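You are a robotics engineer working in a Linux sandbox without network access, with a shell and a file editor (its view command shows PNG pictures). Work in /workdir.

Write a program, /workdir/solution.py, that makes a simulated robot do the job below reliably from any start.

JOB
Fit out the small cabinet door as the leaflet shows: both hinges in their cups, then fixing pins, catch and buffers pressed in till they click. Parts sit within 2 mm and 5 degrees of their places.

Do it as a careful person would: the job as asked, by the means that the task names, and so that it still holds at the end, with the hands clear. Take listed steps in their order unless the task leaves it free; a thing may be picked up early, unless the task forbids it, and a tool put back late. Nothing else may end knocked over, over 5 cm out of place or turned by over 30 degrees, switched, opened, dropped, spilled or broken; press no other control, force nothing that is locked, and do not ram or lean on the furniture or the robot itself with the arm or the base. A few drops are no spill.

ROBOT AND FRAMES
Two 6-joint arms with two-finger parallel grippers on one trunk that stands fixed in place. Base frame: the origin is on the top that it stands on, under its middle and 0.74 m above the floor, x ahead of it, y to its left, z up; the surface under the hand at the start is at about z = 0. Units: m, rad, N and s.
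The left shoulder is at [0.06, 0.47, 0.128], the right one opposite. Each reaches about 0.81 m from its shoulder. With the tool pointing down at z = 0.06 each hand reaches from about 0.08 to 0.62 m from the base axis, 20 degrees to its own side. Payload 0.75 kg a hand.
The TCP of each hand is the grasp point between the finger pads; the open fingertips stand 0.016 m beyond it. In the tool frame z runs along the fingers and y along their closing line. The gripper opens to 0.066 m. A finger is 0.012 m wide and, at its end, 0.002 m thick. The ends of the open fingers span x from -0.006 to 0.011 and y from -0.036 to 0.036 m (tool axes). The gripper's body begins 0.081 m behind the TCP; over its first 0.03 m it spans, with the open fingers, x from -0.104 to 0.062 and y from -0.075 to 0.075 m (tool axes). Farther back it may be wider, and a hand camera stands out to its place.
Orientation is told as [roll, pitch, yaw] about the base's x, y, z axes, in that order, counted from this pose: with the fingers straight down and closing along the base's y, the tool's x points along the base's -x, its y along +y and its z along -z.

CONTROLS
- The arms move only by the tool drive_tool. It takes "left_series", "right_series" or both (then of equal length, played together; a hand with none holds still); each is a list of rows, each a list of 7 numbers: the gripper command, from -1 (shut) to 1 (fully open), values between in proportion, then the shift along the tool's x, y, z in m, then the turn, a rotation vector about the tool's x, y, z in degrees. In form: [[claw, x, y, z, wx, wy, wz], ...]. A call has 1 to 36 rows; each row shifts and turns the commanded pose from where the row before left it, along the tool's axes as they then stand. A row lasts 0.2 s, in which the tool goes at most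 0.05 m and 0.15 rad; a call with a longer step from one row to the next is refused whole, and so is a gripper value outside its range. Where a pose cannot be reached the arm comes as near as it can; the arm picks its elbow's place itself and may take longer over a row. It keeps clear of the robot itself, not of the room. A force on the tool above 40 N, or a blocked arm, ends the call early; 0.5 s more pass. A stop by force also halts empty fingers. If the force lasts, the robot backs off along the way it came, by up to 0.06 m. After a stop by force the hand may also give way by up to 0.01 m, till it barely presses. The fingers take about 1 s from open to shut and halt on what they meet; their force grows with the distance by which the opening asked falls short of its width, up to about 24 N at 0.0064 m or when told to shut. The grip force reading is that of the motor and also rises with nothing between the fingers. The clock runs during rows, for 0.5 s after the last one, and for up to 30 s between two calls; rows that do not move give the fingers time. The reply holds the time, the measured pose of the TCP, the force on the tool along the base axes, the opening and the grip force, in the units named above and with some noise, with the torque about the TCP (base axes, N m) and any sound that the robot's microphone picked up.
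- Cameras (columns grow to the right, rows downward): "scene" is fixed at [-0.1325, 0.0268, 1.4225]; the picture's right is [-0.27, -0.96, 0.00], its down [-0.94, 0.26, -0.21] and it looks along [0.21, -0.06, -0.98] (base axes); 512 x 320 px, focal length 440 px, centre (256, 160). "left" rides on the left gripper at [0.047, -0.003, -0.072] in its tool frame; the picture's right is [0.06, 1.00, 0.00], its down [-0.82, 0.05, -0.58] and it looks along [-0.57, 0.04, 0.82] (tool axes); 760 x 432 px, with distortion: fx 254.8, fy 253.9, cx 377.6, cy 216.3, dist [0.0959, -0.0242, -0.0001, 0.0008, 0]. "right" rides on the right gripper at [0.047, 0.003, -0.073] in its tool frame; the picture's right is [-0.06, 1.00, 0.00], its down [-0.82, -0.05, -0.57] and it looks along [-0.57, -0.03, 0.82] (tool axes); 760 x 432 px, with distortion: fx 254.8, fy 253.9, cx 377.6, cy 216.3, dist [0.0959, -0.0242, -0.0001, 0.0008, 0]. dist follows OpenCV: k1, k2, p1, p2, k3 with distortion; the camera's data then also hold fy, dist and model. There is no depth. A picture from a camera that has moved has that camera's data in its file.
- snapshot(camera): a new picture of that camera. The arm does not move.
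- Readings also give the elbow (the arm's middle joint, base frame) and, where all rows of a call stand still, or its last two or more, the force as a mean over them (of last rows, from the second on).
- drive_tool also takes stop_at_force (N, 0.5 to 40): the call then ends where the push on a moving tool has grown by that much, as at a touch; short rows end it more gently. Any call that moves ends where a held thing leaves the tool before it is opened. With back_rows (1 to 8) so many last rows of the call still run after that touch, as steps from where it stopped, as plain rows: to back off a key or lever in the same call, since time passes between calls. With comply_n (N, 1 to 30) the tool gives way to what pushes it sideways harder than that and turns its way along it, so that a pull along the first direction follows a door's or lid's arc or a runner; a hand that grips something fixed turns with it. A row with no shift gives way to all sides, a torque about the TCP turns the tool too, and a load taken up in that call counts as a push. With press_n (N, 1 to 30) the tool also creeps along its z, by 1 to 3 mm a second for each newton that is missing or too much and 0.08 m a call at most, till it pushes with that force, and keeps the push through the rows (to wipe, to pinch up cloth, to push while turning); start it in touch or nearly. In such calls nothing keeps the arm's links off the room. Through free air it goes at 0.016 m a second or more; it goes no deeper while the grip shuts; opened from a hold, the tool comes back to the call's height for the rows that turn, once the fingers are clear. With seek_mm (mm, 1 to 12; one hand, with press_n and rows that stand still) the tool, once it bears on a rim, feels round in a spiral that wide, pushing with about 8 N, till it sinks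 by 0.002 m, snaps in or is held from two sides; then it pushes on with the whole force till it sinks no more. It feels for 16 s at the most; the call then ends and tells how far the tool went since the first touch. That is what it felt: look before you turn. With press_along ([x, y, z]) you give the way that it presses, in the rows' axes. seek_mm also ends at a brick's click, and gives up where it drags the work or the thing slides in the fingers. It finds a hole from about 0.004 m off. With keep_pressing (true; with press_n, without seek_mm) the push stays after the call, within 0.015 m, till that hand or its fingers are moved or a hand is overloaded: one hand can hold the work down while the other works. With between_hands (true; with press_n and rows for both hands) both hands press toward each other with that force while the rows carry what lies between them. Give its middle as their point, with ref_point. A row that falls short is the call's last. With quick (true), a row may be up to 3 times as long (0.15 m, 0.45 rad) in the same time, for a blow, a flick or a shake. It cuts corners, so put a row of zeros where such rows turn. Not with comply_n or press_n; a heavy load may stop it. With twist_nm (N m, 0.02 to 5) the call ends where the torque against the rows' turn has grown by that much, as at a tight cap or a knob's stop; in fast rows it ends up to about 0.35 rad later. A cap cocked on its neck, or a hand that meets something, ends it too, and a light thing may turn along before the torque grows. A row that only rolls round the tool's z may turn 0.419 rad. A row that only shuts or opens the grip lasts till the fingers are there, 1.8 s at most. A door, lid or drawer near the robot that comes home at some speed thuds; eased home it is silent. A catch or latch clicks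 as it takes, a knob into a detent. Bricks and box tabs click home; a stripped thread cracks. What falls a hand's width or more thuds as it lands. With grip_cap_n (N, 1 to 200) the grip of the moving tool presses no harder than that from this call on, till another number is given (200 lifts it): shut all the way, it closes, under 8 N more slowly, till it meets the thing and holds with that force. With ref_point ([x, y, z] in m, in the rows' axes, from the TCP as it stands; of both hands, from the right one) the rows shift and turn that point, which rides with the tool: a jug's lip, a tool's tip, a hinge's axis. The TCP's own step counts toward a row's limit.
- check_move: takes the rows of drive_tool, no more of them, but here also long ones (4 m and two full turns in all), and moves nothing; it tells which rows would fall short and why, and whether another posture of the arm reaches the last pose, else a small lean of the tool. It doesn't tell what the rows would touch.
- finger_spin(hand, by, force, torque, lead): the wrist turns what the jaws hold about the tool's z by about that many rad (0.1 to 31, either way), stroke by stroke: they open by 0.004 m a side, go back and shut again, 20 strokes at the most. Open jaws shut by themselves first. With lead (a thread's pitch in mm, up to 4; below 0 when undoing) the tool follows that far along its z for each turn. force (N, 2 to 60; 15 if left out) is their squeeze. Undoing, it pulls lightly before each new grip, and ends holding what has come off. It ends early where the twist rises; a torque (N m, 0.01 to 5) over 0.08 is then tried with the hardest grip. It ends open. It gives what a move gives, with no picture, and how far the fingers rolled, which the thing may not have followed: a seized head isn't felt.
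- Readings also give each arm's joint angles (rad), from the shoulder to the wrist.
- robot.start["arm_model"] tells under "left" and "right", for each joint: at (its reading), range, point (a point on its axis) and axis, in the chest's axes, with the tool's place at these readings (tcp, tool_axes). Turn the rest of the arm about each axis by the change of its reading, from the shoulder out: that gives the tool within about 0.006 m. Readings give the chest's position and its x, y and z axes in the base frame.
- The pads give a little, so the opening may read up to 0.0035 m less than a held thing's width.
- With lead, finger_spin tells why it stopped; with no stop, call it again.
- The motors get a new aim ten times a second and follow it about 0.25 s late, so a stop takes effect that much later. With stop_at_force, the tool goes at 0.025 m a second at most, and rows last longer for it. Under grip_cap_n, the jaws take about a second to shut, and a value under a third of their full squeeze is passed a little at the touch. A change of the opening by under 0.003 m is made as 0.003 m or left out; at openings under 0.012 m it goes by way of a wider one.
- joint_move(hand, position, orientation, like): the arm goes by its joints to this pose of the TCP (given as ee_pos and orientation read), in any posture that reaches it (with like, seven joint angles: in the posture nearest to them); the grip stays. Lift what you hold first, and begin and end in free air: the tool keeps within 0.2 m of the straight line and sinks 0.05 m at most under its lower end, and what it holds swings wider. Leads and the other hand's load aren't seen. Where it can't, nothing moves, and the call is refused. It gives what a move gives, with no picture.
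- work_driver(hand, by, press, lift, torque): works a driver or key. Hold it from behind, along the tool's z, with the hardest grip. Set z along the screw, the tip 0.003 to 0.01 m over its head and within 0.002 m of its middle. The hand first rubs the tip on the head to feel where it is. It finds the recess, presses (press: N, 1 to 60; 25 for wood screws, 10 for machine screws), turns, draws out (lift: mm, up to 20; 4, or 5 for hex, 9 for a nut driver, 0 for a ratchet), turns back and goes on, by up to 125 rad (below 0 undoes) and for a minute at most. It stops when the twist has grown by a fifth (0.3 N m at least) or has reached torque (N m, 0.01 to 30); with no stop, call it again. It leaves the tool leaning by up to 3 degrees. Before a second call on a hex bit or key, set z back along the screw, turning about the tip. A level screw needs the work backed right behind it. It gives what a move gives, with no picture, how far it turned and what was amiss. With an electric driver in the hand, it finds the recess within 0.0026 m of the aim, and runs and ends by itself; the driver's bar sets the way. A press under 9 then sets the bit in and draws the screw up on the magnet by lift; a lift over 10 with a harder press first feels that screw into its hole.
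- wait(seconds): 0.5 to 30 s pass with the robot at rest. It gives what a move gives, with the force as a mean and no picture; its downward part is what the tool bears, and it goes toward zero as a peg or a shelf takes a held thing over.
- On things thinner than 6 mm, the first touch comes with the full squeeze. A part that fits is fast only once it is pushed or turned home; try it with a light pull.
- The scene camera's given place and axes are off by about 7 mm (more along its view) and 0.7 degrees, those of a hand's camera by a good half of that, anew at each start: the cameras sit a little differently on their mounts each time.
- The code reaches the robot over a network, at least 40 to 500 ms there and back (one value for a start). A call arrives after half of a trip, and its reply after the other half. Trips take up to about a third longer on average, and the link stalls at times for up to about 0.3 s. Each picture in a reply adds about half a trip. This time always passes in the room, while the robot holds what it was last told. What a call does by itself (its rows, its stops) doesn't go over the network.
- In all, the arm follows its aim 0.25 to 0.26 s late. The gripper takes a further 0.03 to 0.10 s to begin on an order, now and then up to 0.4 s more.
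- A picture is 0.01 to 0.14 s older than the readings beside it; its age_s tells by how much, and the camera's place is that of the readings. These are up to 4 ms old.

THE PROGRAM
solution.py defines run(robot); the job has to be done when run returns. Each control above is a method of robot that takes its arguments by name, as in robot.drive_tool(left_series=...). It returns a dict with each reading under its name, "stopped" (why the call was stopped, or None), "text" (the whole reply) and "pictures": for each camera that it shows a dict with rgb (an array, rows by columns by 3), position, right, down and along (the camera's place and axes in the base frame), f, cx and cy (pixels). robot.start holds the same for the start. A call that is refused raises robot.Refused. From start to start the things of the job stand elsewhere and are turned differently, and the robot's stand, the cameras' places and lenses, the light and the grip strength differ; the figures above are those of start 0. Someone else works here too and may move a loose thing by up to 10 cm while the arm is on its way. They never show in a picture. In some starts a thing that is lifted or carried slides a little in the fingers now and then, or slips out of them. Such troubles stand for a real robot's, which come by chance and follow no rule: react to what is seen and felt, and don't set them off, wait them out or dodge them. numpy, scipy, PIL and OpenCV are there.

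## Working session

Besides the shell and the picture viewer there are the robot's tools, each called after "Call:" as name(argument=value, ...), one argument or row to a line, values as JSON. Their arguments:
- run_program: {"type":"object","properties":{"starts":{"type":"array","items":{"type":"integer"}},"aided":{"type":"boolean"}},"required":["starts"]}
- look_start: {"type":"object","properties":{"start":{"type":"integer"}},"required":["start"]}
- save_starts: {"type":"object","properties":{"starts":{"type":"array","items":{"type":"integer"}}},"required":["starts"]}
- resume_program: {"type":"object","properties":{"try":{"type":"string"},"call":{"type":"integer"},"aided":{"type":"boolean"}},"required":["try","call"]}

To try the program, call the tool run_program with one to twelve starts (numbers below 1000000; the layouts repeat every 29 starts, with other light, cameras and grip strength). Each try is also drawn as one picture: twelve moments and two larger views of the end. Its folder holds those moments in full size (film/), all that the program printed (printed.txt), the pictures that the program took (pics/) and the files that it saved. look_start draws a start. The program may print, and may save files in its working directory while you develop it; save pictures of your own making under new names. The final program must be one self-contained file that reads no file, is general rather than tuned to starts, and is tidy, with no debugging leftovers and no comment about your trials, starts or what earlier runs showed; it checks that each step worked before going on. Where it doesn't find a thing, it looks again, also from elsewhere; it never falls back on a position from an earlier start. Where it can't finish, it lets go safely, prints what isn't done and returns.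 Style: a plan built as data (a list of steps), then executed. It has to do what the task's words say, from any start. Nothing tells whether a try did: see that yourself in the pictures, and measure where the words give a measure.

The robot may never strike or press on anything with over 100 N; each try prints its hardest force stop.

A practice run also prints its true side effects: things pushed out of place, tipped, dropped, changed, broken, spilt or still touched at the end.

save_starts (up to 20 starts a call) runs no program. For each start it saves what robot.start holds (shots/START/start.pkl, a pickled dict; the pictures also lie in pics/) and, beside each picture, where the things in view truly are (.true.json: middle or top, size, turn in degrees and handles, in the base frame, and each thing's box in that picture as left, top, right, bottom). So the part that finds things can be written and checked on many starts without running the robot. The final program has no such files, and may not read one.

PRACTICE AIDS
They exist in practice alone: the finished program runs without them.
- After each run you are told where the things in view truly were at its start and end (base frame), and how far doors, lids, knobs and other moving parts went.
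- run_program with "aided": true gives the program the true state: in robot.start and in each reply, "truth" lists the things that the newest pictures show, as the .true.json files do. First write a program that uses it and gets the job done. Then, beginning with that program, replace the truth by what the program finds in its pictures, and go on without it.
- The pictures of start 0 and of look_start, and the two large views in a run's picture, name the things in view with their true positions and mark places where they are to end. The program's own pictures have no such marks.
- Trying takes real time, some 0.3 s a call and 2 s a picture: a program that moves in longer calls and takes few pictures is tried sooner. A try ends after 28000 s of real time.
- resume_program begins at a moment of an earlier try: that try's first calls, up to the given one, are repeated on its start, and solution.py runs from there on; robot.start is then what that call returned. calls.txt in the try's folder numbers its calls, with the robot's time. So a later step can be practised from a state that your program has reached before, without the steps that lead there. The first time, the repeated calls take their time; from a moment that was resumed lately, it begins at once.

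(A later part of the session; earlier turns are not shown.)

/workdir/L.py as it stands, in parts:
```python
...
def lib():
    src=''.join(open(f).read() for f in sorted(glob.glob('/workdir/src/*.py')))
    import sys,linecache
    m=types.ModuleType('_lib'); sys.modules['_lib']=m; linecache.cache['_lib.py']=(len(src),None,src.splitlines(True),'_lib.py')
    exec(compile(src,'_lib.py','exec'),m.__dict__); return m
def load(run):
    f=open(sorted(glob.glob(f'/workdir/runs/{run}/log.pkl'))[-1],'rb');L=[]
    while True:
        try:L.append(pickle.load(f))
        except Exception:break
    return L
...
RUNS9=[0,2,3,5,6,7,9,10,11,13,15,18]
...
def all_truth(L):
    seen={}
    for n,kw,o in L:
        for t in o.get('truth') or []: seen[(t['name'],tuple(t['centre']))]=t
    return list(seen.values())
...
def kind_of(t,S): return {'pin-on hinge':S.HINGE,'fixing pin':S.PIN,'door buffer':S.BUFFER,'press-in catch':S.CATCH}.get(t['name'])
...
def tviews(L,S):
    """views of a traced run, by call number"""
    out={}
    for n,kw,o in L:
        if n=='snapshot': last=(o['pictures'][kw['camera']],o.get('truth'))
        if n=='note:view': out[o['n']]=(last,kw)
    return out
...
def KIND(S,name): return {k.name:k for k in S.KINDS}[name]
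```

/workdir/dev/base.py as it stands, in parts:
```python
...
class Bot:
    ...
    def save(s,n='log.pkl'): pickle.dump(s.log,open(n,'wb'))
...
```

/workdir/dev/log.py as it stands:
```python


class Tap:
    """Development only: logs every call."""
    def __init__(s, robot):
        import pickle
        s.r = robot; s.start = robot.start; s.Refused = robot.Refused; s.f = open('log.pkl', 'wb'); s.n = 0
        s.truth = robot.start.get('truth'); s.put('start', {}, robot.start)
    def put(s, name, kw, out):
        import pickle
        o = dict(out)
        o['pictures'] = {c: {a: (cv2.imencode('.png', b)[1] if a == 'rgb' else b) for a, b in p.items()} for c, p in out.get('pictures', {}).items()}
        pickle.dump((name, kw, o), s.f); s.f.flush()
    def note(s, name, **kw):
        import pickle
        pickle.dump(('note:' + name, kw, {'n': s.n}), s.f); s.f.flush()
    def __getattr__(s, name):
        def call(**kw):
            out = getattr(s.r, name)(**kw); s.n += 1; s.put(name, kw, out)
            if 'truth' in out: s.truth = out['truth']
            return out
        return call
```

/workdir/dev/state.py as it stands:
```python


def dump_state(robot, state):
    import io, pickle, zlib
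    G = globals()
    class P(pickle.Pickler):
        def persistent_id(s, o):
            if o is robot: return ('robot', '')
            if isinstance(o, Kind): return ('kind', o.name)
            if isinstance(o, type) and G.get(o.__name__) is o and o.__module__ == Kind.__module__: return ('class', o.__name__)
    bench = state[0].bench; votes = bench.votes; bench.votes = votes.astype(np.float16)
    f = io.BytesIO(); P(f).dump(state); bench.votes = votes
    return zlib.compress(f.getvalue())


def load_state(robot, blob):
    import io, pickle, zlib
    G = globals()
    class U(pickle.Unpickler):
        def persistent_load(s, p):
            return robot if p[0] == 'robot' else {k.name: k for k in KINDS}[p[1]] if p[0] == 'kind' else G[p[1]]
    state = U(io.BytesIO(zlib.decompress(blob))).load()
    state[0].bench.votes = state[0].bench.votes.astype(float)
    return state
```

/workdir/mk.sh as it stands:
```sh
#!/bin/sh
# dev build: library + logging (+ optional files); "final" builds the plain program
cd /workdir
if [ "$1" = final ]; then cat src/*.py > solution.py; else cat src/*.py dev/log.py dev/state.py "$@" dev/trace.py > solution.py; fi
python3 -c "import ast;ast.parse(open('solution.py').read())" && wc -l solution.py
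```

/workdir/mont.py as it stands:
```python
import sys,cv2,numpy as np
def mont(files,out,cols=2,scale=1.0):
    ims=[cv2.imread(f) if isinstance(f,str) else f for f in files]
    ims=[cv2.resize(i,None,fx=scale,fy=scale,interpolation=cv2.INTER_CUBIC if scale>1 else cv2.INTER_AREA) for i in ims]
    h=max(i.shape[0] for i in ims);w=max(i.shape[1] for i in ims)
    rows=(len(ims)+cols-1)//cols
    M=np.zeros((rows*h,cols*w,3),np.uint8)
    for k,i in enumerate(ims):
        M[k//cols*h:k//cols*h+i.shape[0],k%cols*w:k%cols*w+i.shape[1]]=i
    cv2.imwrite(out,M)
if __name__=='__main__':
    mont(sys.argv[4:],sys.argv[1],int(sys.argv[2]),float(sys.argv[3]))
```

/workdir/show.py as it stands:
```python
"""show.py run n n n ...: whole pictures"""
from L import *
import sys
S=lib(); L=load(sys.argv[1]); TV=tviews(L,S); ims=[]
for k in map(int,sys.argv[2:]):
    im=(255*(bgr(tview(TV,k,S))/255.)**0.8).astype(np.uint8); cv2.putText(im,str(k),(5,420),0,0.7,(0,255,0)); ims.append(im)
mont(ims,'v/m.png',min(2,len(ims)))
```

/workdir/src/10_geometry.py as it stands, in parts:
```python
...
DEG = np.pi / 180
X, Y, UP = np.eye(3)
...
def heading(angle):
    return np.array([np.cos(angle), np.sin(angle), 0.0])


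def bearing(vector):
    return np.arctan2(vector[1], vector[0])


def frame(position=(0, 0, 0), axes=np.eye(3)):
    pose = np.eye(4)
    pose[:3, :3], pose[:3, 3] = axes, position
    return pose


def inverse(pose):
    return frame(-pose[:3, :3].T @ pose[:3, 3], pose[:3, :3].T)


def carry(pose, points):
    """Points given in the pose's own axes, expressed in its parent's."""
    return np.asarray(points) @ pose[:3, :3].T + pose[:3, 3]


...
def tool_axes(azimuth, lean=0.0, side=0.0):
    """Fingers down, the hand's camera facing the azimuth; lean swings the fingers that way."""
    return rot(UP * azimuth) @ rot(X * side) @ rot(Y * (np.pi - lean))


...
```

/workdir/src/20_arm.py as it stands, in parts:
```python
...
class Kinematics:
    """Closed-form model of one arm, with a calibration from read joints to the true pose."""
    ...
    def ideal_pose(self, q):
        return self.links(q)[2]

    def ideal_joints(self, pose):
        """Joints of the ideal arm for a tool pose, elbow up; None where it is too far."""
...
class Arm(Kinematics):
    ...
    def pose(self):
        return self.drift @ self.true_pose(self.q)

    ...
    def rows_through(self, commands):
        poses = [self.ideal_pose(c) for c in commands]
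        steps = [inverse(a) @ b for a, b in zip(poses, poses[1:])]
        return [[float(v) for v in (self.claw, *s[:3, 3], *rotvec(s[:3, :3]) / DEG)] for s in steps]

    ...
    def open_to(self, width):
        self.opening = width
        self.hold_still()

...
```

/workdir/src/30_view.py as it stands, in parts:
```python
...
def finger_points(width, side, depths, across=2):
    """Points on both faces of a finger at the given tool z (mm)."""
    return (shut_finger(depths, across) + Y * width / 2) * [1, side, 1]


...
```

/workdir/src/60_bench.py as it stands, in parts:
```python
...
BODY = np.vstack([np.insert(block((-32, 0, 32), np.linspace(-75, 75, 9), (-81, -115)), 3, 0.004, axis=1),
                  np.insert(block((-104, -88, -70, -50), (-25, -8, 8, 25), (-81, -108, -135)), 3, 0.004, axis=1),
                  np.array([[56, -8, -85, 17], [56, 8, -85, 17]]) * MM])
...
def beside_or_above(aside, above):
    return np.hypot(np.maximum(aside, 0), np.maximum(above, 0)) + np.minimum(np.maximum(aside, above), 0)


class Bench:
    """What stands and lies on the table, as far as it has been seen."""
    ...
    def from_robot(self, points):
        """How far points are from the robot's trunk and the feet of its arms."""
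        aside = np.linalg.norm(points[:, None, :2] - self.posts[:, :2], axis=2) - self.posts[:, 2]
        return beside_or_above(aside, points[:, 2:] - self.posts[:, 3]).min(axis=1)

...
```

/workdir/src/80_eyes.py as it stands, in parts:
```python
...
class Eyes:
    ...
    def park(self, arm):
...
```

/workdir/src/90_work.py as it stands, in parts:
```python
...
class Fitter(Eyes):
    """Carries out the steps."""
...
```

```bash
cd /workdir && python3 show.py 012_start13 377 402 408 405 && cat an15.py && python3 - <<'E'
from L import *
import json
for r in RUNS9:
    L=load(f'009_start{r}'); T={}
    for t in all_truth(L):
        if t['name'] in('pin-on hinge','fixing pin','door buffer','press-in catch'):
            c=np.array(t['centre']); T[(t['name'],tuple(np.round(c[:2],2)))]=t
    out=[]
    for (n,_),t in T.items():
        c=np.array(t['centre']); rs=np.hypot(c[0]-.06,abs(c[1])-.47); rt=np.hypot(*c[:2])
        if rs<0.16 or rt<0.11: out.append(f"{n[-5:]} {c[:2]*1000} rs{rs*1000:.0f} rt{rt*1000:.0f}")
    print(r,len(T),out)
E
```

```text
from L import *
import time,pickle,sys
S=lib(); DEG=S.DEG
st=pickle.load(open('shots/0/start.pkl','rb'))
class R: start=st
arms=[S.Arm(R,s) for s in('left','right')]
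for r in [int(a) for a in sys.argv[1:]]:
    V,door,T=data(r,S); B=S.Bench(door,arms)
    for v in V:
        if v.tag=='survey': B.add(v)
    B.map_out(); P=S.Planner(B,arms); print('layout',r,door[:2,3],B.leaflet[:2,3])
    for step in S.make_plan():
        t0=time.time(); part=S.Part(step.kind,step.kind.lying(np.array([0.3,-0.4,0]),0)); seat=door@step.seat
        H=P.fitting_holds(part,seat); t1=time.time(); sp=P.spots(part,H); t2=time.time()
        w=[]
        if H:
            h=H[0][1]; w=P.seatings(h.arm,h.held(part),seat,h.grip.width/1000); T_=w[0][1]@S.inverse(h.held(part).pose)
        B.fitted.append(S.Part(step.kind,seat)); pr=P.pressings(S.carry(seat,S.UP*step.kind.top)) if step.kind is not S.HINGE else []
        print(' ',step.name,[(round(float(s),2),h.arm.side[0],round(h.lean/DEG)) for s,h in H[:3]],'n',len(w),'az',H and round(S.bearing(-T_[:3,0])/DEG),'spots',round(sp[0][0],2),sum(s>0.5 for s,_ in sp),'press',pr and (round(pr[0][0],2),pr[0][1].side[0],round(np.arccos(-pr[0][2][2,2])/DEG)),f'{t1-t0:.1f} {t2-t1:.1f} {time.time()-t2:.1f}')
0 9 ['g pin [ 183. -427.] rs130 rt465', 'uffer [ 123. -344.] rs141 rt365']
2 9 []
3 9 ['g pin [ 86. -24.] rs447 rt89']
5 11 ['g pin [ 104. -330.] rs147 rt346']
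6 9 []
7 9 ['hinge [149. 344.] rs154 rt375', 'g pin [ 205. -440.] rs148 rt485', 'uffer [ 154. -379.] rs131 rt409']
9 9 ['hinge [141. 333.] rs159 rt362', 'g pin [ 215. -509.] rs160 rt553', 'g pin [ 120. -366.] rs120 rt385', 'uffer [ 162. -357.] rs152 rt392']
10 10 ['g pin [ 73. -71.] rs399 rt102', 'uffer [ 189. -435.] rs134 rt474']
11 9 ['catch [ 204. -421.] rs152 rt468', 'uffer [ 208. -479.] rs148 rt522']
13 9 ['g pin [ 113. -359.] rs123 rt376']
15 9 ['g pin [ 150. -347.] rs152 rt378']
18 9 ['g pin [ 133. -328.] rs160 rt354']
```

View /workdir/v/m.png

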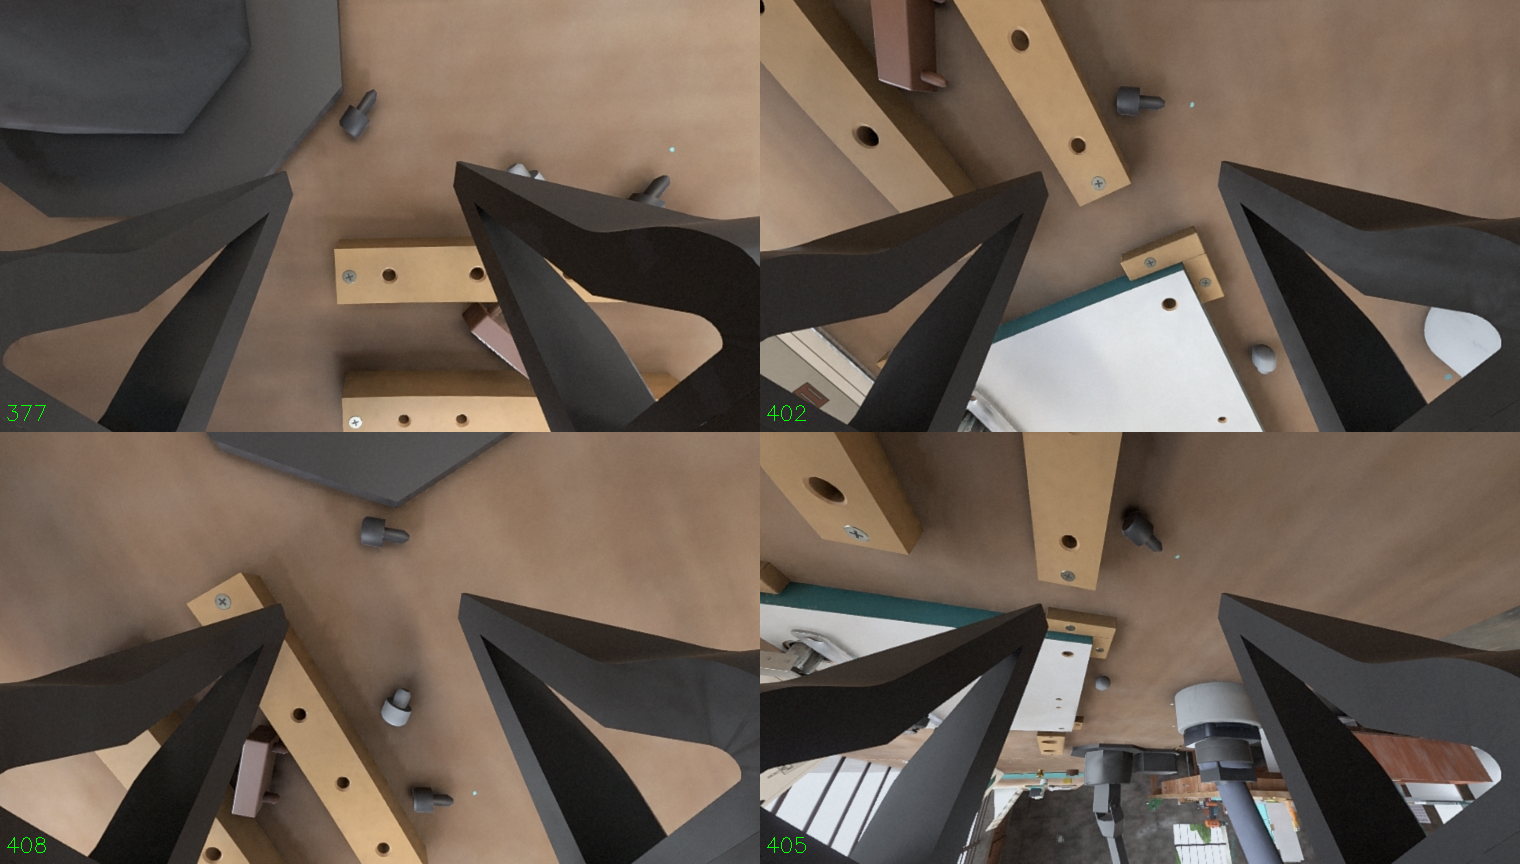

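```bash
cd /workdir && cat > dev/e7.py <<'E'


def experiment(robot):
    import re, pickle
    f = Fitter(robot); rng = np.random.default_rng(int(robot.start['right_ee_pos'][0] * 1e4))
    for a in f.arms: f.park(a)
    arm = f.arms[1]; out = []
    for width in (0.066, 0.022):
        arm.open_to(width); n = 0
        while n < 330:
            trunk = n % 5 == 0
            axes = tool_axes(rng.uniform(0, 2 * np.pi), rng.uniform(-45, 50) * DEG, rng.uniform(-25, 25) * DEG)
            z = rng.choice([0.02, 0.02, 0.04, 0.07, 0.11])
            if trunk:
                way = heading(rng.uniform(-70, 10) * DEG); first = way * 0.22 + UP * z
            else:
                way = heading(rng.uniform(-25, 72) * DEG); first = arm.shoulder * [1, 1, 0] + way * 0.24 + UP * z
            poses = [frame(first - way * 0.008 * k, axes) for k in range(25)]
            qs = [arm.ideal_joints(p) for p in poses]
            good = 0
            while good < 25 and qs[good] is not None and np.all(qs[good] > np.r_[-1.6, arm.limits[1:, 0]]) and np.all(qs[good] < np.r_[1.6, arm.limits[1:, 1]]) and qs[good][4] > 0.15 and abs(qs[good][3]) < 2.2: good += 1
            if good < 8 or abs(qs[0][0]) > 1.3 or carry(poses[0], BODY[:, :3])[:, 2].min() < 0: continue
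            path = list(np.linspace(arm.q, qs[0], 12)) + qs[1:good]
            try: text = robot.check_move(right_series=arm.rows_through(path))['text']
            except robot.Refused: continue
            out.append((width, np.array(path), text)); n += 1
    pickle.dump(out, open('oracle.pkl', 'wb'))
E
./mk.sh dev/e7.py
```

```text
1774 solution.py
```

Call:
run_program(
  starts=[1,2,3],
  aided=true,
)

```text
start 1: the program ran to its end; ended at 155 s after 664 calls; force stops 0; side effects: none; picture: runs/014_start1/film.png
truly, at the start (base frame, m): pin-on hinge middle [0.181, 0.23, 0.015], turned 0.0 degrees; pin-on hinge middle [0.305, 0.244, 0.015], turned -118.0 degrees; fixing pin middle [0.139, -0.283, 0.006], turned -126.0 degrees; fixing pin middle [0.043, -0.238, 0.006], turned 64.0 degrees; fixing pin middle [0.354, -0.337, 0.006], turned 114.0 degrees; fixing pin middle [0.129, -0.085, 0.006], turned 89.0 degrees; door buffer middle [0.152, -0.342, 0.008], turned -138.0 degrees; door buffer middle [0.228, -0.241, 0.008], turned -109.0 degrees; press-in catch middle [0.107, -0.164, 0.008], turned -69.0 degrees; cabinet door leaflet middle [0.544, 0.131, 0.133], turned -82.0 degrees; fittings box leaflet middle [0.509, 0.87, 0.133], turned -90.0 degrees
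truly, at the end (base frame, m): pin-on hinge middle [0.181, 0.23, 0.015], turned 0.0 degrees; pin-on hinge middle [0.305, 0.244, 0.015], turned -118.0 degrees; fixing pin middle [0.139, -0.283, 0.006], turned -126.0 degrees; fixing pin middle [0.043, -0.238, 0.006], turned 64.0 degrees; fixing pin middle [0.354, -0.337, 0.006], turned 114.0 degrees; fixing pin middle [0.129, -0.085, 0.006], turned 89.0 degrees; door buffer middle [0.152, -0.342, 0.008], turned -138.0 degrees; door buffer middle [0.228, -0.241, 0.008], turned -109.0 degrees; press-in catch middle [0.107, -0.164, 0.008], turned -69.0 degrees; cabinet door leaflet middle [0.544, 0.131, 0.133], turned -82.0 degrees; small cabinet door middle [0.28, 0.025, 0.009], turned -90.0 degrees

start 2: the program ran to its end; ended at 157 s after 664 calls; force stops 0; side effects: none; picture: runs/014_start2/film.png
truly, at the start (base frame, m): pin-on hinge middle [0.391, 0.201, 0.015], turned -42.0 degrees; pin-on hinge middle [0.079, 0.133, 0.015], turned -5.0 degrees; fixing pin middle [0.511, -0.336, 0.006], turned 24.0 degrees; door buffer middle [0.381, -0.355, 0.008], turned 36.0 degrees; press-in catch middle [0.169, -0.214, 0.008], turned 76.0 degrees; small cabinet door middle [0.33, -0.025, 0.009], turned -90.0 degrees; fittings box leaflet middle [0.559, 0.82, 0.133], turned -90.0 degrees
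truly, at the end (base frame, m): pin-on hinge middle [0.391, 0.201, 0.015], turned -42.0 degrees; pin-on hinge middle [0.079, 0.133, 0.015], turned -5.0 degrees; fixing pin middle [0.511, -0.336, 0.006], turned 24.0 degrees; door buffer middle [0.381, -0.355, 0.008], turned 36.0 degrees; press-in catch middle [0.169, -0.214, 0.008], turned 76.0 degrees; small cabinet door middle [0.33, -0.025, 0.009], turned -90.0 degrees

start 3: the program ran to its end; ended at 52 s after 664 calls; force stops 0; side effects: none; picture: runs/014_start3/film.png
truly, at the start (base frame, m): pin-on hinge middle [0.28, 0.403, 0.015], turned -176.0 degrees; pin-on hinge middle [0.064, 0.145, 0.015], turned 39.0 degrees; fixing pin middle [0.095, -0.134, 0.006], turned -109.0 degrees; fixing pin middle [0.159, -0.184, 0.006], turned 30.0 degrees; fixing pin middle [0.295, -0.274, 0.006], turned -42.0 degrees; fixing pin middle [0.086, -0.024, 0.006], turned 13.0 degrees; door buffer middle [0.417, -0.241, 0.008], turned -11.0 degrees; door buffer middle [0.406, -0.292, 0.008], turned -20.0 degrees; press-in catch middle [0.163, -0.316, 0.008], turned -42.0 degrees; small cabinet door middle [0.33, -0.025, 0.009], turned -90.0 degrees; cabinet door leaflet middle [0.569, 0.078, 0.133], turned -91.0 degrees
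truly, at the end (base frame, m): pin-on hinge middle [0.28, 0.403, 0.015], turned -176.0 degrees; pin-on hinge middle [0.064, 0.145, 0.015], turned 39.0 degrees; fixing pin middle [0.095, -0.134, 0.006], turned -109.0 degrees; fixing pin middle [0.159, -0.184, 0.006], turned 30.0 degrees; fixing pin middle [0.295, -0.274, 0.006], turned -42.0 degrees; fixing pin middle [0.086, -0.024, 0.006], turned 13.0 degrees; door buffer middle [0.417, -0.241, 0.008], turned -11.0 degrees; door buffer middle [0.406, -0.292, 0.008], turned -20.0 degrees; press-in catch middle [0.163, -0.316, 0.008], turned -42.0 degrees; small cabinet door middle [0.33, -0.025, 0.009], turned -90.0 degrees; cabinet door leaflet middle [0.569, 0.078, 0.133], turned -91.0 degrees
```

```bash
cd /workdir && cat > an16.py <<'E'
from L import *
import re,collections
S=lib(); st=pickle.load(open('shots/0/start.pkl','rb')); K=S.Kinematics(st,'right')
rows=[]; why=collections.Counter()
for r in (1,2,3):
    for w,path,text in pickle.load(open(f'runs/014_start{r}/oracle.pkl','rb')):
        m=re.search(r'\(row (\d+): ([^;]*); short by ([\d.]+) m and ([\d.]+) rad',text)
        if not m: why['ok' if 'every' in text else text[:80]]+=1; rows.append((w,path[-1],0)); continue
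        k=int(m.group(1)); why[(m.group(2),k<=11)]+=1
        if k>11 and 'body' in m.group(2):
            f=1-min(1,float(m.group(3))/0.008); rows.append((w,path[k-1]+(path[k]-path[k-1])*f,1,float(m.group(3)),float(m.group(4))))
print(why); print(collections.Counter((r[3],r[4]>0) for r in rows if r[2]))
pickle.dump(rows,open('v/oracle.pkl','wb'))
import matplotlib
E
python3 an16.py 2>&1 | tail -4 | cut -c1-900
```

```text
Traceback (most recent call last):
  File "/workdir/an16.py", line 14, in <module>
    import matplotlib
ModuleNotFoundError: No module named 'matplotlib'
```

```bash
cd /workdir && sed -i '/import matplotlib/d' an16.py && cat >> an16.py <<'E'
B=[r for r in rows if r[2]]
q=np.array([r[1] for r in B]); print(len(B),np.histogram(q[:,0],np.arange(-0.6,1.7,0.1))[0]); print(np.sort(q[q[:,0]>1.25,0]).round(3)[::4])
ok=np.array([r[1] for r in rows if not r[2]]); print(np.sort(ok[:,0])[-20:])
E
python3 an16.py 2>&1 | cut -c1-900
```

```text
Counter({("the arm would meet the robot's body", False): 1903, ("the arm would meet the robot's body", True): 43, 'ok': 33, ("the arm can't take that pose from this posture", False): 1})
Counter({(0.008, False): 393, (0.007, False): 255, (0.006, False): 248, (0.005, False): 242, (0.004, False): 241, (0.009, False): 210, (0.003, False): 123, (0.01, False): 113, (0.011, False): 70, (0.012, False): 6, (0.009, True): 2})
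1903 [ 42  51  58  68  62  73  82  73  92  88  95  84  97  97  60  60  79  55  73 407   0   0]
[1.25 1.25 1.26 1.26 1.27 1.27 1.28 1.29 1.29 1.29 1.3  1.3  1.3  1.3  1.31 1.31 1.32 1.32 1.32 1.32 1.32 1.32 1.32 1.32 1.32 1.33 1.33 1.33 1.33 1.33 1.33 1.33 1.33 1.33 1.33 1.33 1.33 1.33 1.33
 1.33 1.33 1.33 1.33 1.33 1.33 1.33 1.33 1.33 1.33 1.33 1.33 1.33 1.33 1.33 1.33 1.33 1.33 1.33 1.33 1.33 1.33 1.33 1.34 1.34 1.34 1.34 1.34 1.34 1.34 1.34 1.34 1.34 1.34 1.34 1.34 1.34 1.34 1.34
 1.34 1.34 1.34 1.34 1.34 1.34 1.34 1.34 1.34 1.34 1.34 1.34 1.34 1.34 1.34 1.34 1.34 1.34 1.34 1.34 1.34 1.34 1.34 1.34 1.34 1.34 1.34 1.34 1.35 1.35 1.35 1.35 1.35 1.35 1.35]
[0.89 0.92 0.99 1.   1.11 1.12 1.16 1.22 1.24 1.26 1.26 1.27 1.28 1.29 1.29 1.3  1.32 1.32 1.34 1.34]
```

```bash
cd /workdir && cat > an17.py <<'E'
from L import *
import collections
S=lib(); st=pickle.load(open('shots/0/start.pkl','rb')); K=S.Kinematics(st,'right')
R=[r for r in pickle.load(open('v/oracle.pkl','rb')) if r[2] and r[1][0]<1.30]
class A: shoulder=K.shoulder
B=S.Bench(np.eye(4),[A]); res=collections.defaultdict(list); ims=[]
for w,q,_,s,_ in R:
    T=K.ideal_pose(q); F=np.concatenate([S.finger_points(w,s,S.FINGER_DEPTHS,4) for s in(1,-1)])
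    P=np.vstack([F,S.BODY[:,:3]]); W=S.carry(T,P); d=B.from_robot(W)-np.r_[np.zeros(len(F)),S.BODY[:,3]]; i=d.argmin()
    part='tip' if i<len(F) and P[i,2]>-0.02 else 'finger' if i<len(F) else 'rail' if i<len(F)+54 else 'block' if i<len(P)-2 else 'cam'
    res[(part,'trunk' if W[i,1]>-0.2 else 'base', int(W[i,2]/0.04)*40, w)].append(d[i]*1000)
for k in sorted(res): print(k,len(res[k]),np.percentile(res[k],[2,25,50,75,98]).round(0))
q=np.array([0.375,-0.199,2.517,0.358,1.272,0.337]); T=K.ideal_pose(q); W=S.carry(T,S.BODY[:,:3]); d=B.from_robot(W)-S.BODY[:,3]; print(d.min(),S.BODY[d.argmin()],W[d.argmin()])
E
python3 an17.py
```

```text
('block', 'base', 0, 0.022) 3 [19. 20. 21. 24. 27.]
('block', 'base', 0, 0.066) 2 [15. 19. 24. 29. 33.]
('block', 'base', 40, 0.022) 2 [ 6. 13. 20. 28. 35.]
('block', 'base', 40, 0.066) 2 [21. 25. 30. 35. 39.]
('block', 'base', 80, 0.022) 21 [-51. -30. -15.  21.  24.]
('block', 'base', 80, 0.066) 15 [-39. -23. -10.  23.  37.]
('block', 'base', 120, 0.022) 61 [-40. -28. -14.   3.  21.]
('block', 'base', 120, 0.066) 54 [-45. -28. -18.  -5.  25.]
('block', 'base', 160, 0.022) 19 [-13.  -3.   5.  23.  36.]
('block', 'base', 160, 0.066) 15 [-12.  -0.  17.  23.  37.]
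('block', 'base', 200, 0.066) 1 [42. 42. 42. 42. 42.]
('block', 'trunk', 120, 0.022) 1 [-3. -3. -3. -3. -3.]
('block', 'trunk', 120, 0.066) 1 [3. 3. 3. 3. 3.]
('block', 'trunk', 160, 0.022) 1 [-15. -15. -15. -15. -15.]
('block', 'trunk', 160, 0.066) 2 [-14. -12.  -9.  -7.  -4.]
('cam', 'base', 0, 0.066) 1 [24. 24. 24. 24. 24.]
('cam', 'base', 40, 0.022) 6 [21. 27. 29. 30. 31.]
('cam', 'base', 40, 0.066) 9 [24. 28. 33. 33. 35.]
('cam', 'base', 80, 0.022) 33 [-20.   0.   9.  19.  31.]
('cam', 'base', 80, 0.066) 33 [-20.  -3.  14.  22.  29.]
('cam', 'base', 120, 0.022) 28 [-37. -21. -11.   9.  20.]
('cam', 'base', 120, 0.066) 25 [-39. -28. -19.   5.  31.]
('cam', 'base', 160, 0.022) 13 [-0. 18. 24. 36. 44.]
('cam', 'base', 160, 0.066) 20 [-25. -14.   2.  34.  44.]
('cam', 'base', 200, 0.066) 2 [28. 29. 31. 32. 34.]
('cam', 'trunk', 120, 0.066) 1 [11. 11. 11. 11. 11.]
('finger', 'base', 120, 0.022) 75 [-30. -22. -17. -11.  -4.]
('finger', 'base', 120, 0.066) 76 [-26. -21. -17. -13.  -4.]
('finger', 'base', 160, 0.022) 5 [-9. -9. -8. -6. -4.]
('finger', 'base', 160, 0.066) 6 [-9. -8. -4.  2.  8.]
('rail', 'base', 0, 0.022) 1 [33. 33. 33. 33. 33.]
('rail', 'base', 0, 0.066) 1 [34. 34. 34. 34. 34.]
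('rail', 'base', 40, 0.022) 12 [15. 30. 33. 37. 44.]
('rail', 'base', 40, 0.066) 9 [11. 20. 26. 29. 34.]
('rail', 'base', 80, 0.022) 139 [-13.   9.  18.  27.  37.]
('rail', 'base', 80, 0.066) 113 [ 6. 19. 27. 31. 40.]
('rail', 'base', 120, 0.022) 156 [-29. -12.   0.  12.  28.]
('rail', 'base', 120, 0.066) 134 [-27.   1.  15.  24.  38.]
('rail', 'base', 160, 0.022) 31 [-12.  -3.   5.  14.  24.]
('rail', 'base', 160, 0.066) 47 [-10.   0.  20.  28.  41.]
('rail', 'trunk', 80, 0.066) 1 [9. 9. 9. 9. 9.]
('rail', 'trunk', 120, 0.022) 1 [6. 6. 6. 6. 6.]
('tip', 'base', 0, 0.022) 91 [ 2.  6. 13. 20. 30.]
('tip', 'base', 0, 0.066) 129 [-2. 12. 19. 26. 34.]
('tip', 'base', 40, 0.022) 12 [32. 37. 39. 41. 47.]
('tip', 'base', 40, 0.066) 20 [35. 39. 43. 46. 50.]
('tip', 'base', 80, 0.022) 23 [-10.  -7.  -4.  -3.  -0.]
('tip', 'base', 80, 0.066) 25 [-12.  -8.  -6.  -2.  27.]
('tip', 'base', 120, 0.066) 5 [-14. -13. -10.  -4.  -4.]
('tip', 'trunk', 0, 0.022) 3 [ 1.  3.  4.  7. 10.]
('tip', 'trunk', 0, 0.066) 6 [6. 7. 8. 8. 8.]
('tip', 'trunk', 40, 0.022) 1 [-13. -13. -13. -13. -13.]
('tip', 'trunk', 40, 0.066) 3 [-8. -1.  7.  7.  8.]
0.035904194537090914 [ 0.03 -0.07 -0.08  0.  ] [ 0.17 -0.44  0.14]
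```

```bash
cd /workdir && cat > an18.py <<'E'
from L import *
import re
S=lib(); st=pickle.load(open('shots/0/start.pkl','rb')); K=S.Kinematics(st,'right')
free=[]
for r in (1,2,3):
    for w,path,text in pickle.load(open(f'runs/014_start{r}/oracle.pkl','rb')):
        m=re.search(r'\(row (\d+): ([^;]*); short by ([\d.]+) m',text); k=int(m.group(1)) if m else len(path)
        if k>12: free+=[(w,q) for q in path[max(11,k-3):k-1]]+[(w,path[k-1]+(path[min(k,len(path)-1)]-path[k-1])*(1-float(m.group(3))/0.008))]*bool(m)
pickle.dump(free,open('v/free.pkl','wb'))
tab=np.full((20,8),999.); tab2=np.full((20,8),999.)
for w,q in free:
    F=S.carry(K.ideal_pose(q),np.concatenate([S.finger_points(w,s,tuple(range(16,-82,-4)),4) for s in(1,-1)]))-K.shoulder*[1,1,0]
    r=np.hypot(F[:,0],F[:,1])*1000; b=np.arctan2(F[:,1],F[:,0]); z=np.clip(F[:,2]/0.01,0,19).astype(int)
    np.minimum.at(tab,(z,np.clip((b/S.DEG+30)/15,0,7).astype(int)),r); np.minimum.at(tab2,(z,np.clip(((b-q[0])/S.DEG+80)/20,0,7).astype(int)),r)
print('z | by bearing -30..90 | by bearing from waist -80..80')
for z in range(20): print(z*10,tab[z].round().astype(int),tab2[z].round().astype(int))
E
python3 an18.py
```

```text
Traceback (most recent call last):
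  File "/workdir/an18.py", line 8, in <module>
    if k>12: free+=[(w,q) for q in path[max(11,k-3):k-1]]+[(w,path[k-1]+(path[min(k,len(path)-1)]-path[k-1])*(1-float(m.group(3))/0.008))]*bool(m)
                                                                                                                      ^^^^^^^
AttributeError: 'NoneType' object has no attribute 'group'
```

```bash
cd /workdir && sed -i 's/if k>12: free/if k>12 and m: free/' an18.py && python3 an18.py
```

```text
z | by bearing -30..90 | by bearing from waist -80..80
0 [105  97  99  97 100 100 108 118] [999 128 104  97  99  97 135 999]
10 [104  99  99  99 104 104 103 106] [999 124 101  99  99 101 129 999]
20 [107 101 101 102 108 107 100 106] [999 123 102 100 101 105 127 999]
30 [110 106 104 106 112 110 104 107] [155 112 105 106 104 104 117 999]
40 [109 107 105 110 113 111 106 109] [143 112 107 107 105 105 117 999]
50 [107 107 104 110 112 111 106 108] [133 114 110 104 106 106 118 150]
60 [109 106  99 109 111 108 101 104] [110 107 108  99 101 104 113 132]
70 [110 103 100 108 111 107 101 103] [103 102 106 100 101 103 103 126]
80 [ 76  72  69  74  70  77  91 102] [ 96  83  80  69  70  72  75 120]
90 [59 63 61 63 63 63 63 71] [84 67 64 59 63 65 63 68]
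100 [59 58 58 59 60 59 60 61] [80 64 59 58 59 62 58 66]
110 [55 56 52 54 55 53 58 57] [77 61 53 52 55 55 54 67]
120 [51 50 45 48 43 46 52 55] [68 58 48 43 49 49 47 60]
130 [44 45 40 42 32 43 39 51] [66 51 39 32 40 43 44 47]
140 [39 37 34 40 34 27 32 47] [55 43 37 27 32 35 36 40]
150 [35 35 29 36 33 27 31 31] [50 40 33 27 31 32 31 36]
160 [35 34 28 35 34 27 28 33] [49 40 34 27 28 32 30 45]
170 [35 32 26 34 37 34 31 35] [48 43 34 26 32 34 31 47]
180 [35 39 26 35 37 43 33 37] [48 42 41 26 34 37 33 50]
190 [42 50 38 43 44 50 42 40] [60 42 42 38 46 47 40 63]
```

```bash
cd /workdir && cat > an19.py <<'E'
from L import *
S=lib(); st=pickle.load(open('shots/0/start.pkl','rb')); K=S.Kinematics(st,'right')
free=pickle.load(open('v/free.pkl','rb'))
g=np.stack(np.meshgrid(np.arange(-140,141,5),np.arange(-100,101,5),np.arange(-220,21,5),indexing='ij'),-1)*1e-3
def dist(W):
    r=np.hypot(W[...,0],W[...,1]); z=W[...,2]
    a=S.beside_or_above(r-0.102,z-0.079)
    b=S.beside_or_above((r-np.interp(z,[0.08,0.14],[0.062,0.03]))*0.9,z-0.14)
    return np.minimum(a,b)
ims=[]
for w0 in (0.066,0.022):
    D=np.full(g.shape[:3],1.)
    for w,q in free[::1]:
        if w==w0: D=np.minimum(D,dist(S.carry(K.ideal_pose(q),g.astype(np.float32))-K.shoulder*[1,1,0]))
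    np.save(f'v/carve{w0}.npy',D)
    for k in range(44,3,-4):
        d=D[:,:,k].T; im=np.dstack([np.clip(128+d*6000,0,255)]*3).astype(np.uint8); im[d>-0.002]=(0,160,0); im[d>0.004]=(0,0,255)
        im=cv2.resize(im,None,fx=5,fy=5,interpolation=0)
        for x in range(-100,101,50): cv2.line(im,(142+x,0),(142+x,204),(255,120,0),1)
        for y in range(-50,51,50): cv2.line(im,(0,102+y),(284,102+y),(255,120,0),1)
        cv2.putText(im,f'w{w0} z{-220+5*k}',(3,14),0,0.5,(0,255,255)); ims.append(im)
mont(ims,'v/m.png',6)
E
time python3 an19.py
```

```text
real	0m51.765s
user	0m39.926s
sys	0m11.961s
```

View /workdir/v/m.png

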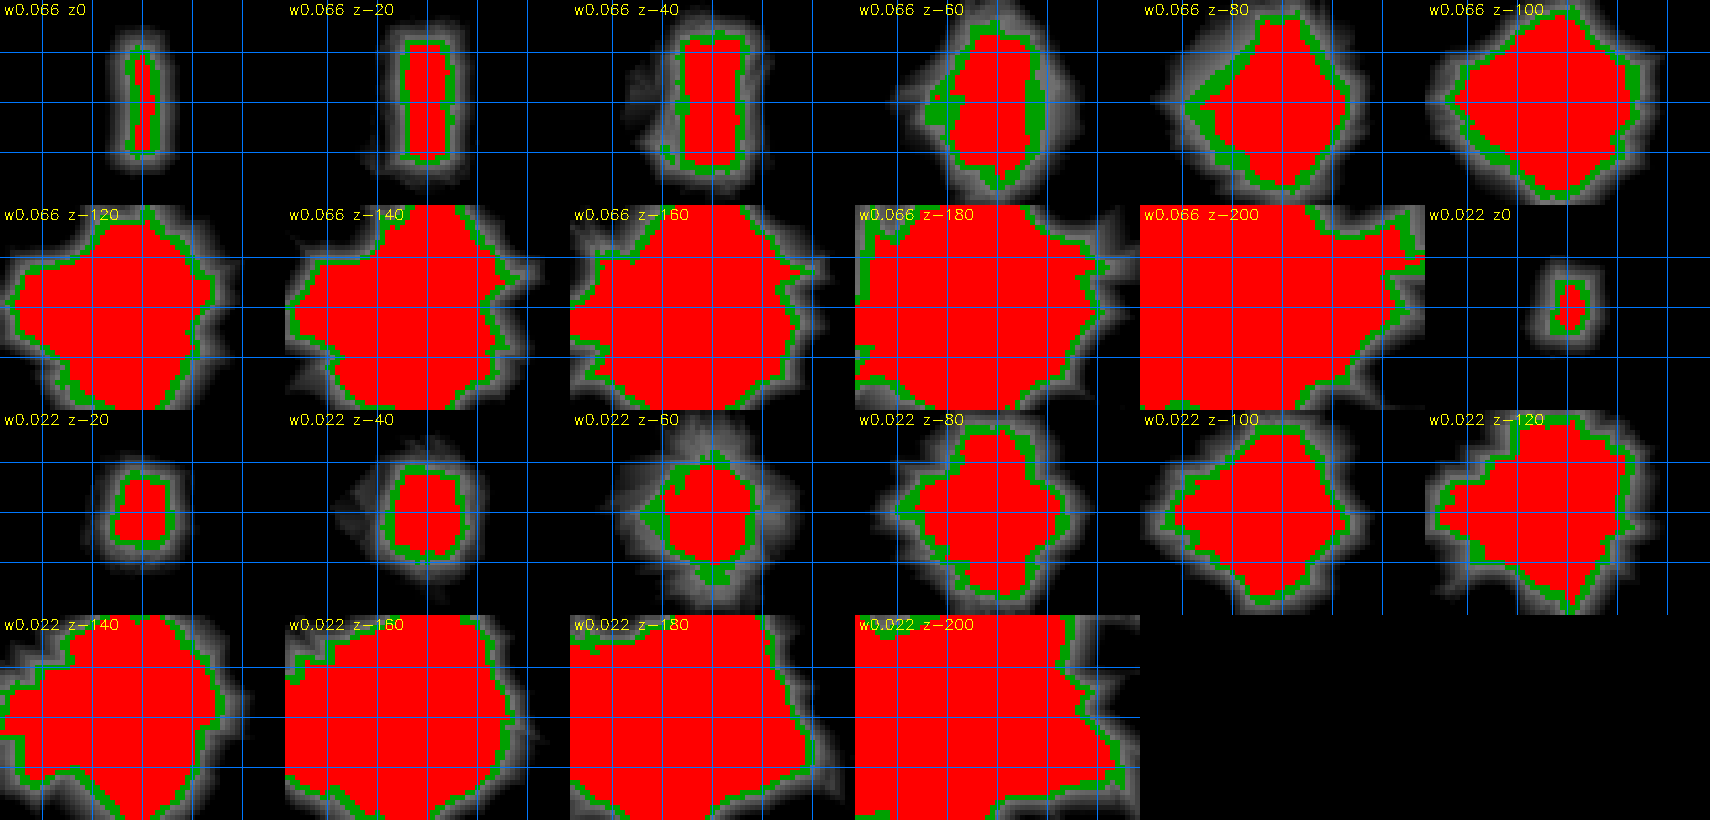

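```bash
cd /workdir && cat > an20.py <<'E'
from L import *
import collections
from scipy.optimize import least_squares
S=lib(); st=pickle.load(open('shots/0/start.pkl','rb')); K=S.Kinematics(st,'right')
R=[r for r in pickle.load(open('v/oracle.pkl','rb')) if r[2] and r[1][0]<1.30]
Ws=[];Q=[]
for w,q,_,s,_ in R:
    F=np.concatenate([S.finger_points(w,s,S.FINGER_DEPTHS,4) for s in(1,-1)]); P=np.vstack([F,S.BODY[:,:3]])
    W=S.carry(K.ideal_pose(q),P)
    if W[0,1]<-0.22: Ws.append(W-K.shoulder*[1,1,0]); Q.append(q)
W=np.array(Ws); Q=np.array(Q); rad=np.r_[np.zeros(len(F)),S.BODY[:,3]]
r=np.hypot(W[...,0],W[...,1]); z=W[...,2]
def parts(p):
    a=S.beside_or_above(r-p[0],z-p[1]); b=S.beside_or_above(r-p[2],z-p[3]); c=S.beside_or_above(r-p[4],z-p[5])
    return np.stack([a,b,c])-rad
def f(p): return parts(p).min((0,2))*1000
s=least_squares(f,[0.105,0.08,0.06,0.11,0.04,0.15],loss='cauchy',f_scale=3,x_scale=0.01); print(s.x*1000)
D=parts(s.x); res=collections.defaultdict(list)
for n in range(len(W)):
    k,i=np.unravel_index(D[:,n].argmin(),D[:,n].shape)
    part='tip' if i<len(F) and P[i,2]>-0.02 else 'finger' if i<len(F) else 'rail' if i<len(F)+54 else 'block' if i<len(P)-2 else 'cam'
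    res[(k,part)].append(D[k,n,i]*1000)
for k in sorted(res): print(k,len(res[k]),np.percentile(res[k],[2,10,25,50,75,90,98]).round(0))
d=f(s.x); big=d>10; print(big.sum(),len(d)); print(np.c_[Q[big],d[big]][:25])
b=np.arctan2(W[:,0,1],W[:,0,0])/S.DEG; low=D[0].min(1)*1000==d
for a in range(-30,90,10): m=low&(b>a)&(b<=a+10); print(a,m.sum(),np.median(d[m]).round(1) if m.any() else '',end='; ')
E
python3 an20.py
```

```text
[112.4   83.92  64.61 108.58  23.69 157.31]
(np.int64(0), 'block') 67 [-17. -13. -12.  -8.  -4.  -2.   0.]
(np.int64(0), 'cam') 73 [-20. -16. -13. -10.  -5.  -1.  29.]
(np.int64(0), 'finger') 350 [-8. -4. -1.  2.  5.  7. 10.]
(np.int64(0), 'rail') 243 [-16. -12.  -8.  -3.   1.   4.   7.]
(np.int64(0), 'tip') 451 [-12.  -8.  -3.   0.   3.   6.  10.]
(np.int64(1), 'block') 41 [-12.  -9.  -7.  -4.   0.   8.  11.]
(np.int64(1), 'cam') 20 [-14. -13. -10.  -7.  -4.  22.  30.]
(np.int64(1), 'rail') 9 [-8. -4. -2. -1.  5.  7. 11.]
(np.int64(1), 'tip') 168 [-4. -3. -1.  0.  2.  5.  7.]
(np.int64(2), 'block') 20 [-7. -7. -5. -3.  0.  4.  9.]
(np.int64(2), 'cam') 12 [-8. -6. -2.  1.  8. 10. 12.]
(np.int64(2), 'rail') 21 [-6. -5. -0.  4.  7. 13. 22.]
28 1475
[[ 1.18 -0.75  2.76 -0.71  1.39  1.89 18.12]
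 [ 1.24 -1.    2.84 -0.7   0.98  1.54 26.4 ]
 [ 1.25 -0.75  2.78 -0.8   1.3   2.44 12.32]
 [-0.48 -0.25  2.54  0.12  1.05  1.81 10.35]
 [-0.31 -0.24  2.53 -0.09  1.05 -1.86 12.09]
 [ 0.57  0.02  2.47  0.27  1.18 -2.54 10.58]
 [-0.54 -0.19  2.59  0.23  0.96 -2.71 11.55]
 [ 1.3  -0.62  2.66 -0.72  1.04  1.18 49.4 ]
 [ 0.75 -0.09  2.51  0.12  1.08 -2.19 10.77]
 [-0.27 -0.29  2.66 -0.06  0.93 -1.42 10.85]
 [-1.1  -0.78  2.74  0.64  1.4  -2.67 12.04]
 [-1.12 -0.45  2.57  0.59  1.39 -1.95 38.7 ]
 [-0.01 -0.88  2.77  0.61  1.45 -1.58 17.98]
 [-1.11 -0.61  2.71  0.7   1.41 -2.01 24.33]
 [-0.19 -1.07  2.76 -0.17  1.    2.77 11.14]
 [-1.12 -0.79  2.72  0.64  1.26 -1.48 32.09]
 [ 0.36 -0.25  2.57  0.15  1.12 -2.19 10.67]
 [-1.13 -0.26  2.52  0.41  1.64  0.92 13.52]
 [-0.9  -0.91  2.74  0.54  1.4   1.56 16.65]
 [-0.6  -0.06  2.51  0.32  1.28 -2.84 10.95]
 [ 1.3  -0.76  2.7  -0.56  0.92  1.37 52.29]
 [-1.11 -1.09  2.82  0.65  1.31 -1.19 10.42]
 [ 1.14 -0.72  2.67 -0.49  1.46  1.95 11.06]
 [ 1.26 -0.69  2.66 -0.42  1.54 -1.54 11.7 ]
 [ 0.98 -0.65  2.73 -0.61  1.52  1.66 21.18]]
-30 57 1.1; -20 131 -0.1; -10 144 -1.0; 0 153 -2.4; 10 117 -1.9; 20 134 0.1; 30 121 1.5; 40 103 0.8; 50 80 0.7; 60 81 -1.2; 70 51 -4.0; 80 6 -5.0; 
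```

```bash
cd /workdir && cat > an21.py <<'E'
"""in-hand estimates against the truth: first prior, first fit, last fit"""
from L import *
import sys
S=lib()
for run in sys.argv[1:]:
    L=load(run); TV=tviews(L,S); d=[t for t in all_truth(L) if t['name']=='small cabinet door'][0]['centre']
    groups=[]; last=-99
    for n,kw,o in L:
        if n=='note:fit' and 'look_in_hand' in kw['tag'] and 'insert' in kw['tag']:
            if o['n']-last>20: groups.append([])
            groups[-1].append(kw); last=o['n']
    for g in groups:
        out=[]
        for kw,key in ((g[0],'before'),(g[0],'after'),(g[-1],'after')):
            (p,truth),v=TV[kw['views'][0]]; k=KIND(S,kw['kind']); pose=S.inverse(v['door'])@kw[key]; c=S.carry(pose,k.middle)
            if c[0]*0+abs(v['door'][0,0])<0.9: continue
            ts=[(np.array(t['centre'])-[d[0],d[1],0.018],t['tilt']) for t in truth or [] if kind_of(t,S) is k]
            t=min(ts,key=lambda t:np.linalg.norm(t[0]-c),default=None)
            out.append(f"{((c-t[0])*1000).round(1)} t{np.degrees(np.arccos(pose[2,2])):.0f}/{t[1]}" if t and np.linalg.norm(t[0]-c)<0.01 else '-')
        T=v['pose']@S.inverse(v['mount'])
        print(run[-7:],g[0]['views'][0],g[0]['kind'],len(g),f"t{np.degrees(np.arccos(-T[2,2])):.0f} az{S.bearing(-T[:3,0])/S.DEG:.0f}",' | '.join(out))
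E
python3 an21.py 011_start9 011_start10 012_start0 012_start10 012_start13
```

```text
_start0 171 hinge 4 t26 az-0 [ 2.  -0.8 -0.9] t1/1 | [ 1.1 -0.4 -1.3] t1/1 | [-0.2  0.1 -0.1] t0/1
_start0 240 hinge 4 t38 az-1 [-0.2  0.5 -0.8] t1/2 | [ 2.1 -0.2 -1.6] t1/2 | [ 1.4 -0.6 -1.6] t0/2
_start0 301 pin 2 t38 az90 [ 0.6  0.6 -2.4] t0/0 | [ 0.6  0.3 -1.7] t1/0 | [ 0.3 -0.1 -1.4] t1/1
_start0 380 pin 2 t39 az149 [-0.   0.5 -1.2] t0/1 | [ 0.   0.5 -0.5] t1/1 | [ 0.7  0.4 -0.2] t1/1
_start0 447 pin 2 t38 az134 [-0.4  1.4 -1. ] t0/0 | [-0.4  0.9 -0.4] t1/0 | [-0.3  0.4 -0.7] t0/1
_start0 519 pin 2 t41 az134 [-0.2  1.1 -0.7] t0/2 | [-0.5  0.5 -0.2] t0/2 | [-0.6 -0.2 -0.5] t1/3
_start0 597 catch 2 t31 az-1 [-0.2 -0.  -1.4] t0/6 | [-0.6  0.4 -2.2] t0/6 | [-1.4  0.7 -3. ] t1/7
_start0 682 buffer 2 t38 az59 [ 0.1  0.3 -0.1] t0/0 | [-0.4  0.3  0.2] t0/0 | [ 0.4 -0.1 -0.3] t0/0
_start0 756 buffer 2 t41 az29 [ 0.7  0.1 -0.5] t0/0 | [ 0.3  0.4 -0.1] t0/0 | [-0.6 -0.3 -0.5] t0/0
start10 151 hinge 2 t25 az-1 [ 0.5 -0.3 -0.4] t1/1 | [ 0.1 -0.1 -0.8] t1/1 | [-0.4 -0.4  0.3] t0/0
start10 208 hinge 10 t45 az-0 [-1.9 -0.4  0.5] t0/3 | [ 1.8 -0.4 -1.7] t1/3 | [ 3.9 -1.2 -0.9] t1/2
start10 297 hinge 2 t24 az1 [-0.6  0.2  0.2] t1/1 | [ 0.2  0.6 -0.3] t1/1 | [ 0.4  0.8 -0.5] t0/1
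start10 352 pin 2 t38 az90 [-0.4  1.3 -2.8] t0/0 | [-0.4  0.3 -2.1] t1/0 | [-0.1  0.2 -0.9] t1/0
start10 422 pin 2 t39 az-134 [-0.4 -0.6 -0.6] t1/1 | [-0.2 -0.1 -0.2] t1/1 | [ 0.2 -0.3  0.2] t1/1
start10 500 pin 4 t38 az-89 [-0.5 -0.  -0.1] t0/1 | [ 0.2 -0.   0.5] t1/1 | [0.9 0.2 0.2] t0/1
start10 579 pin 2 t37 az151 [-0.6  1.  -1.8] t1/2 | [-0.1  0.5 -2. ] t0/2 | [ 0.   0.4 -2.2] t1/2
start10 665 catch 2 t37 az-0 [-0.3 -1.  -1.1] t0/1 | [ 0.1 -0.6 -2.3] t1/1 | [-0.1 -0.1 -3.4] t2/1
start10 745 buffer 2 t38 az15 [ 0.1 -0.7 -1.4] t0/0 | [ 0.  -0.7 -1.2] t1/0 | [-0.5 -1.2 -0.9] t1/1
start10 828 buffer 4 t38 az60 [ 0.3 -0.1 -1.3] t0/1 | [-0.1 -0.8 -1.2] t1/1 | [ 0.1 -0.5 -0.5] t0/1
start13 153 hinge 2 t23 az-0 [-1.2 -0.4 -0.4] t1/1 | [ 0.1 -0.4 -1.5] t1/1 | [ 0.6 -0.2 -0.8] t1/1
start13 212 hinge 2 t24 az-1 [ 1.1 -0.5 -0.5] t0/1 | [ 0.5 -0.3 -1.5] t1/1 | [-0.3  0.2 -0.9] t1/1
start13 270 pin 2 t37 az90 [ 0.1  0.4 -0.8] t0/0 | [ 0.  -0.9 -1. ] t1/0 | [ 0.1 -0.2 -0.4] t2/1
start13 336 pin 2 t37 az-136 [-0.7 -0.4 -0.5] t0/1 | [-0.2 -0.2  0.2] t1/1 | [ 0.8 -0.7 -0.5] t2/1
start13 510 catch 2 t42 az-1 [-0.2 -0.2 -1.7] t0/4 | [-0.6 -0.2 -1.6] t1/4 | [-0.5  0.  -2.2] t4/4
start13 583 buffer 4 t38 az-45 [-0.2 -1.3 -0.8] t0/1 | [-0.5 -0.8 -0.9] t1/1 | [-0.2 -0.7 -0.6] t0/0
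start13 668 buffer 4 t38 az60 [ 0.6  0.7 -1.1] t0/0 | [ 0.1  0.1 -0.9] t0/0 | [ 0.6 -0.4 -1.1] t0/0
```

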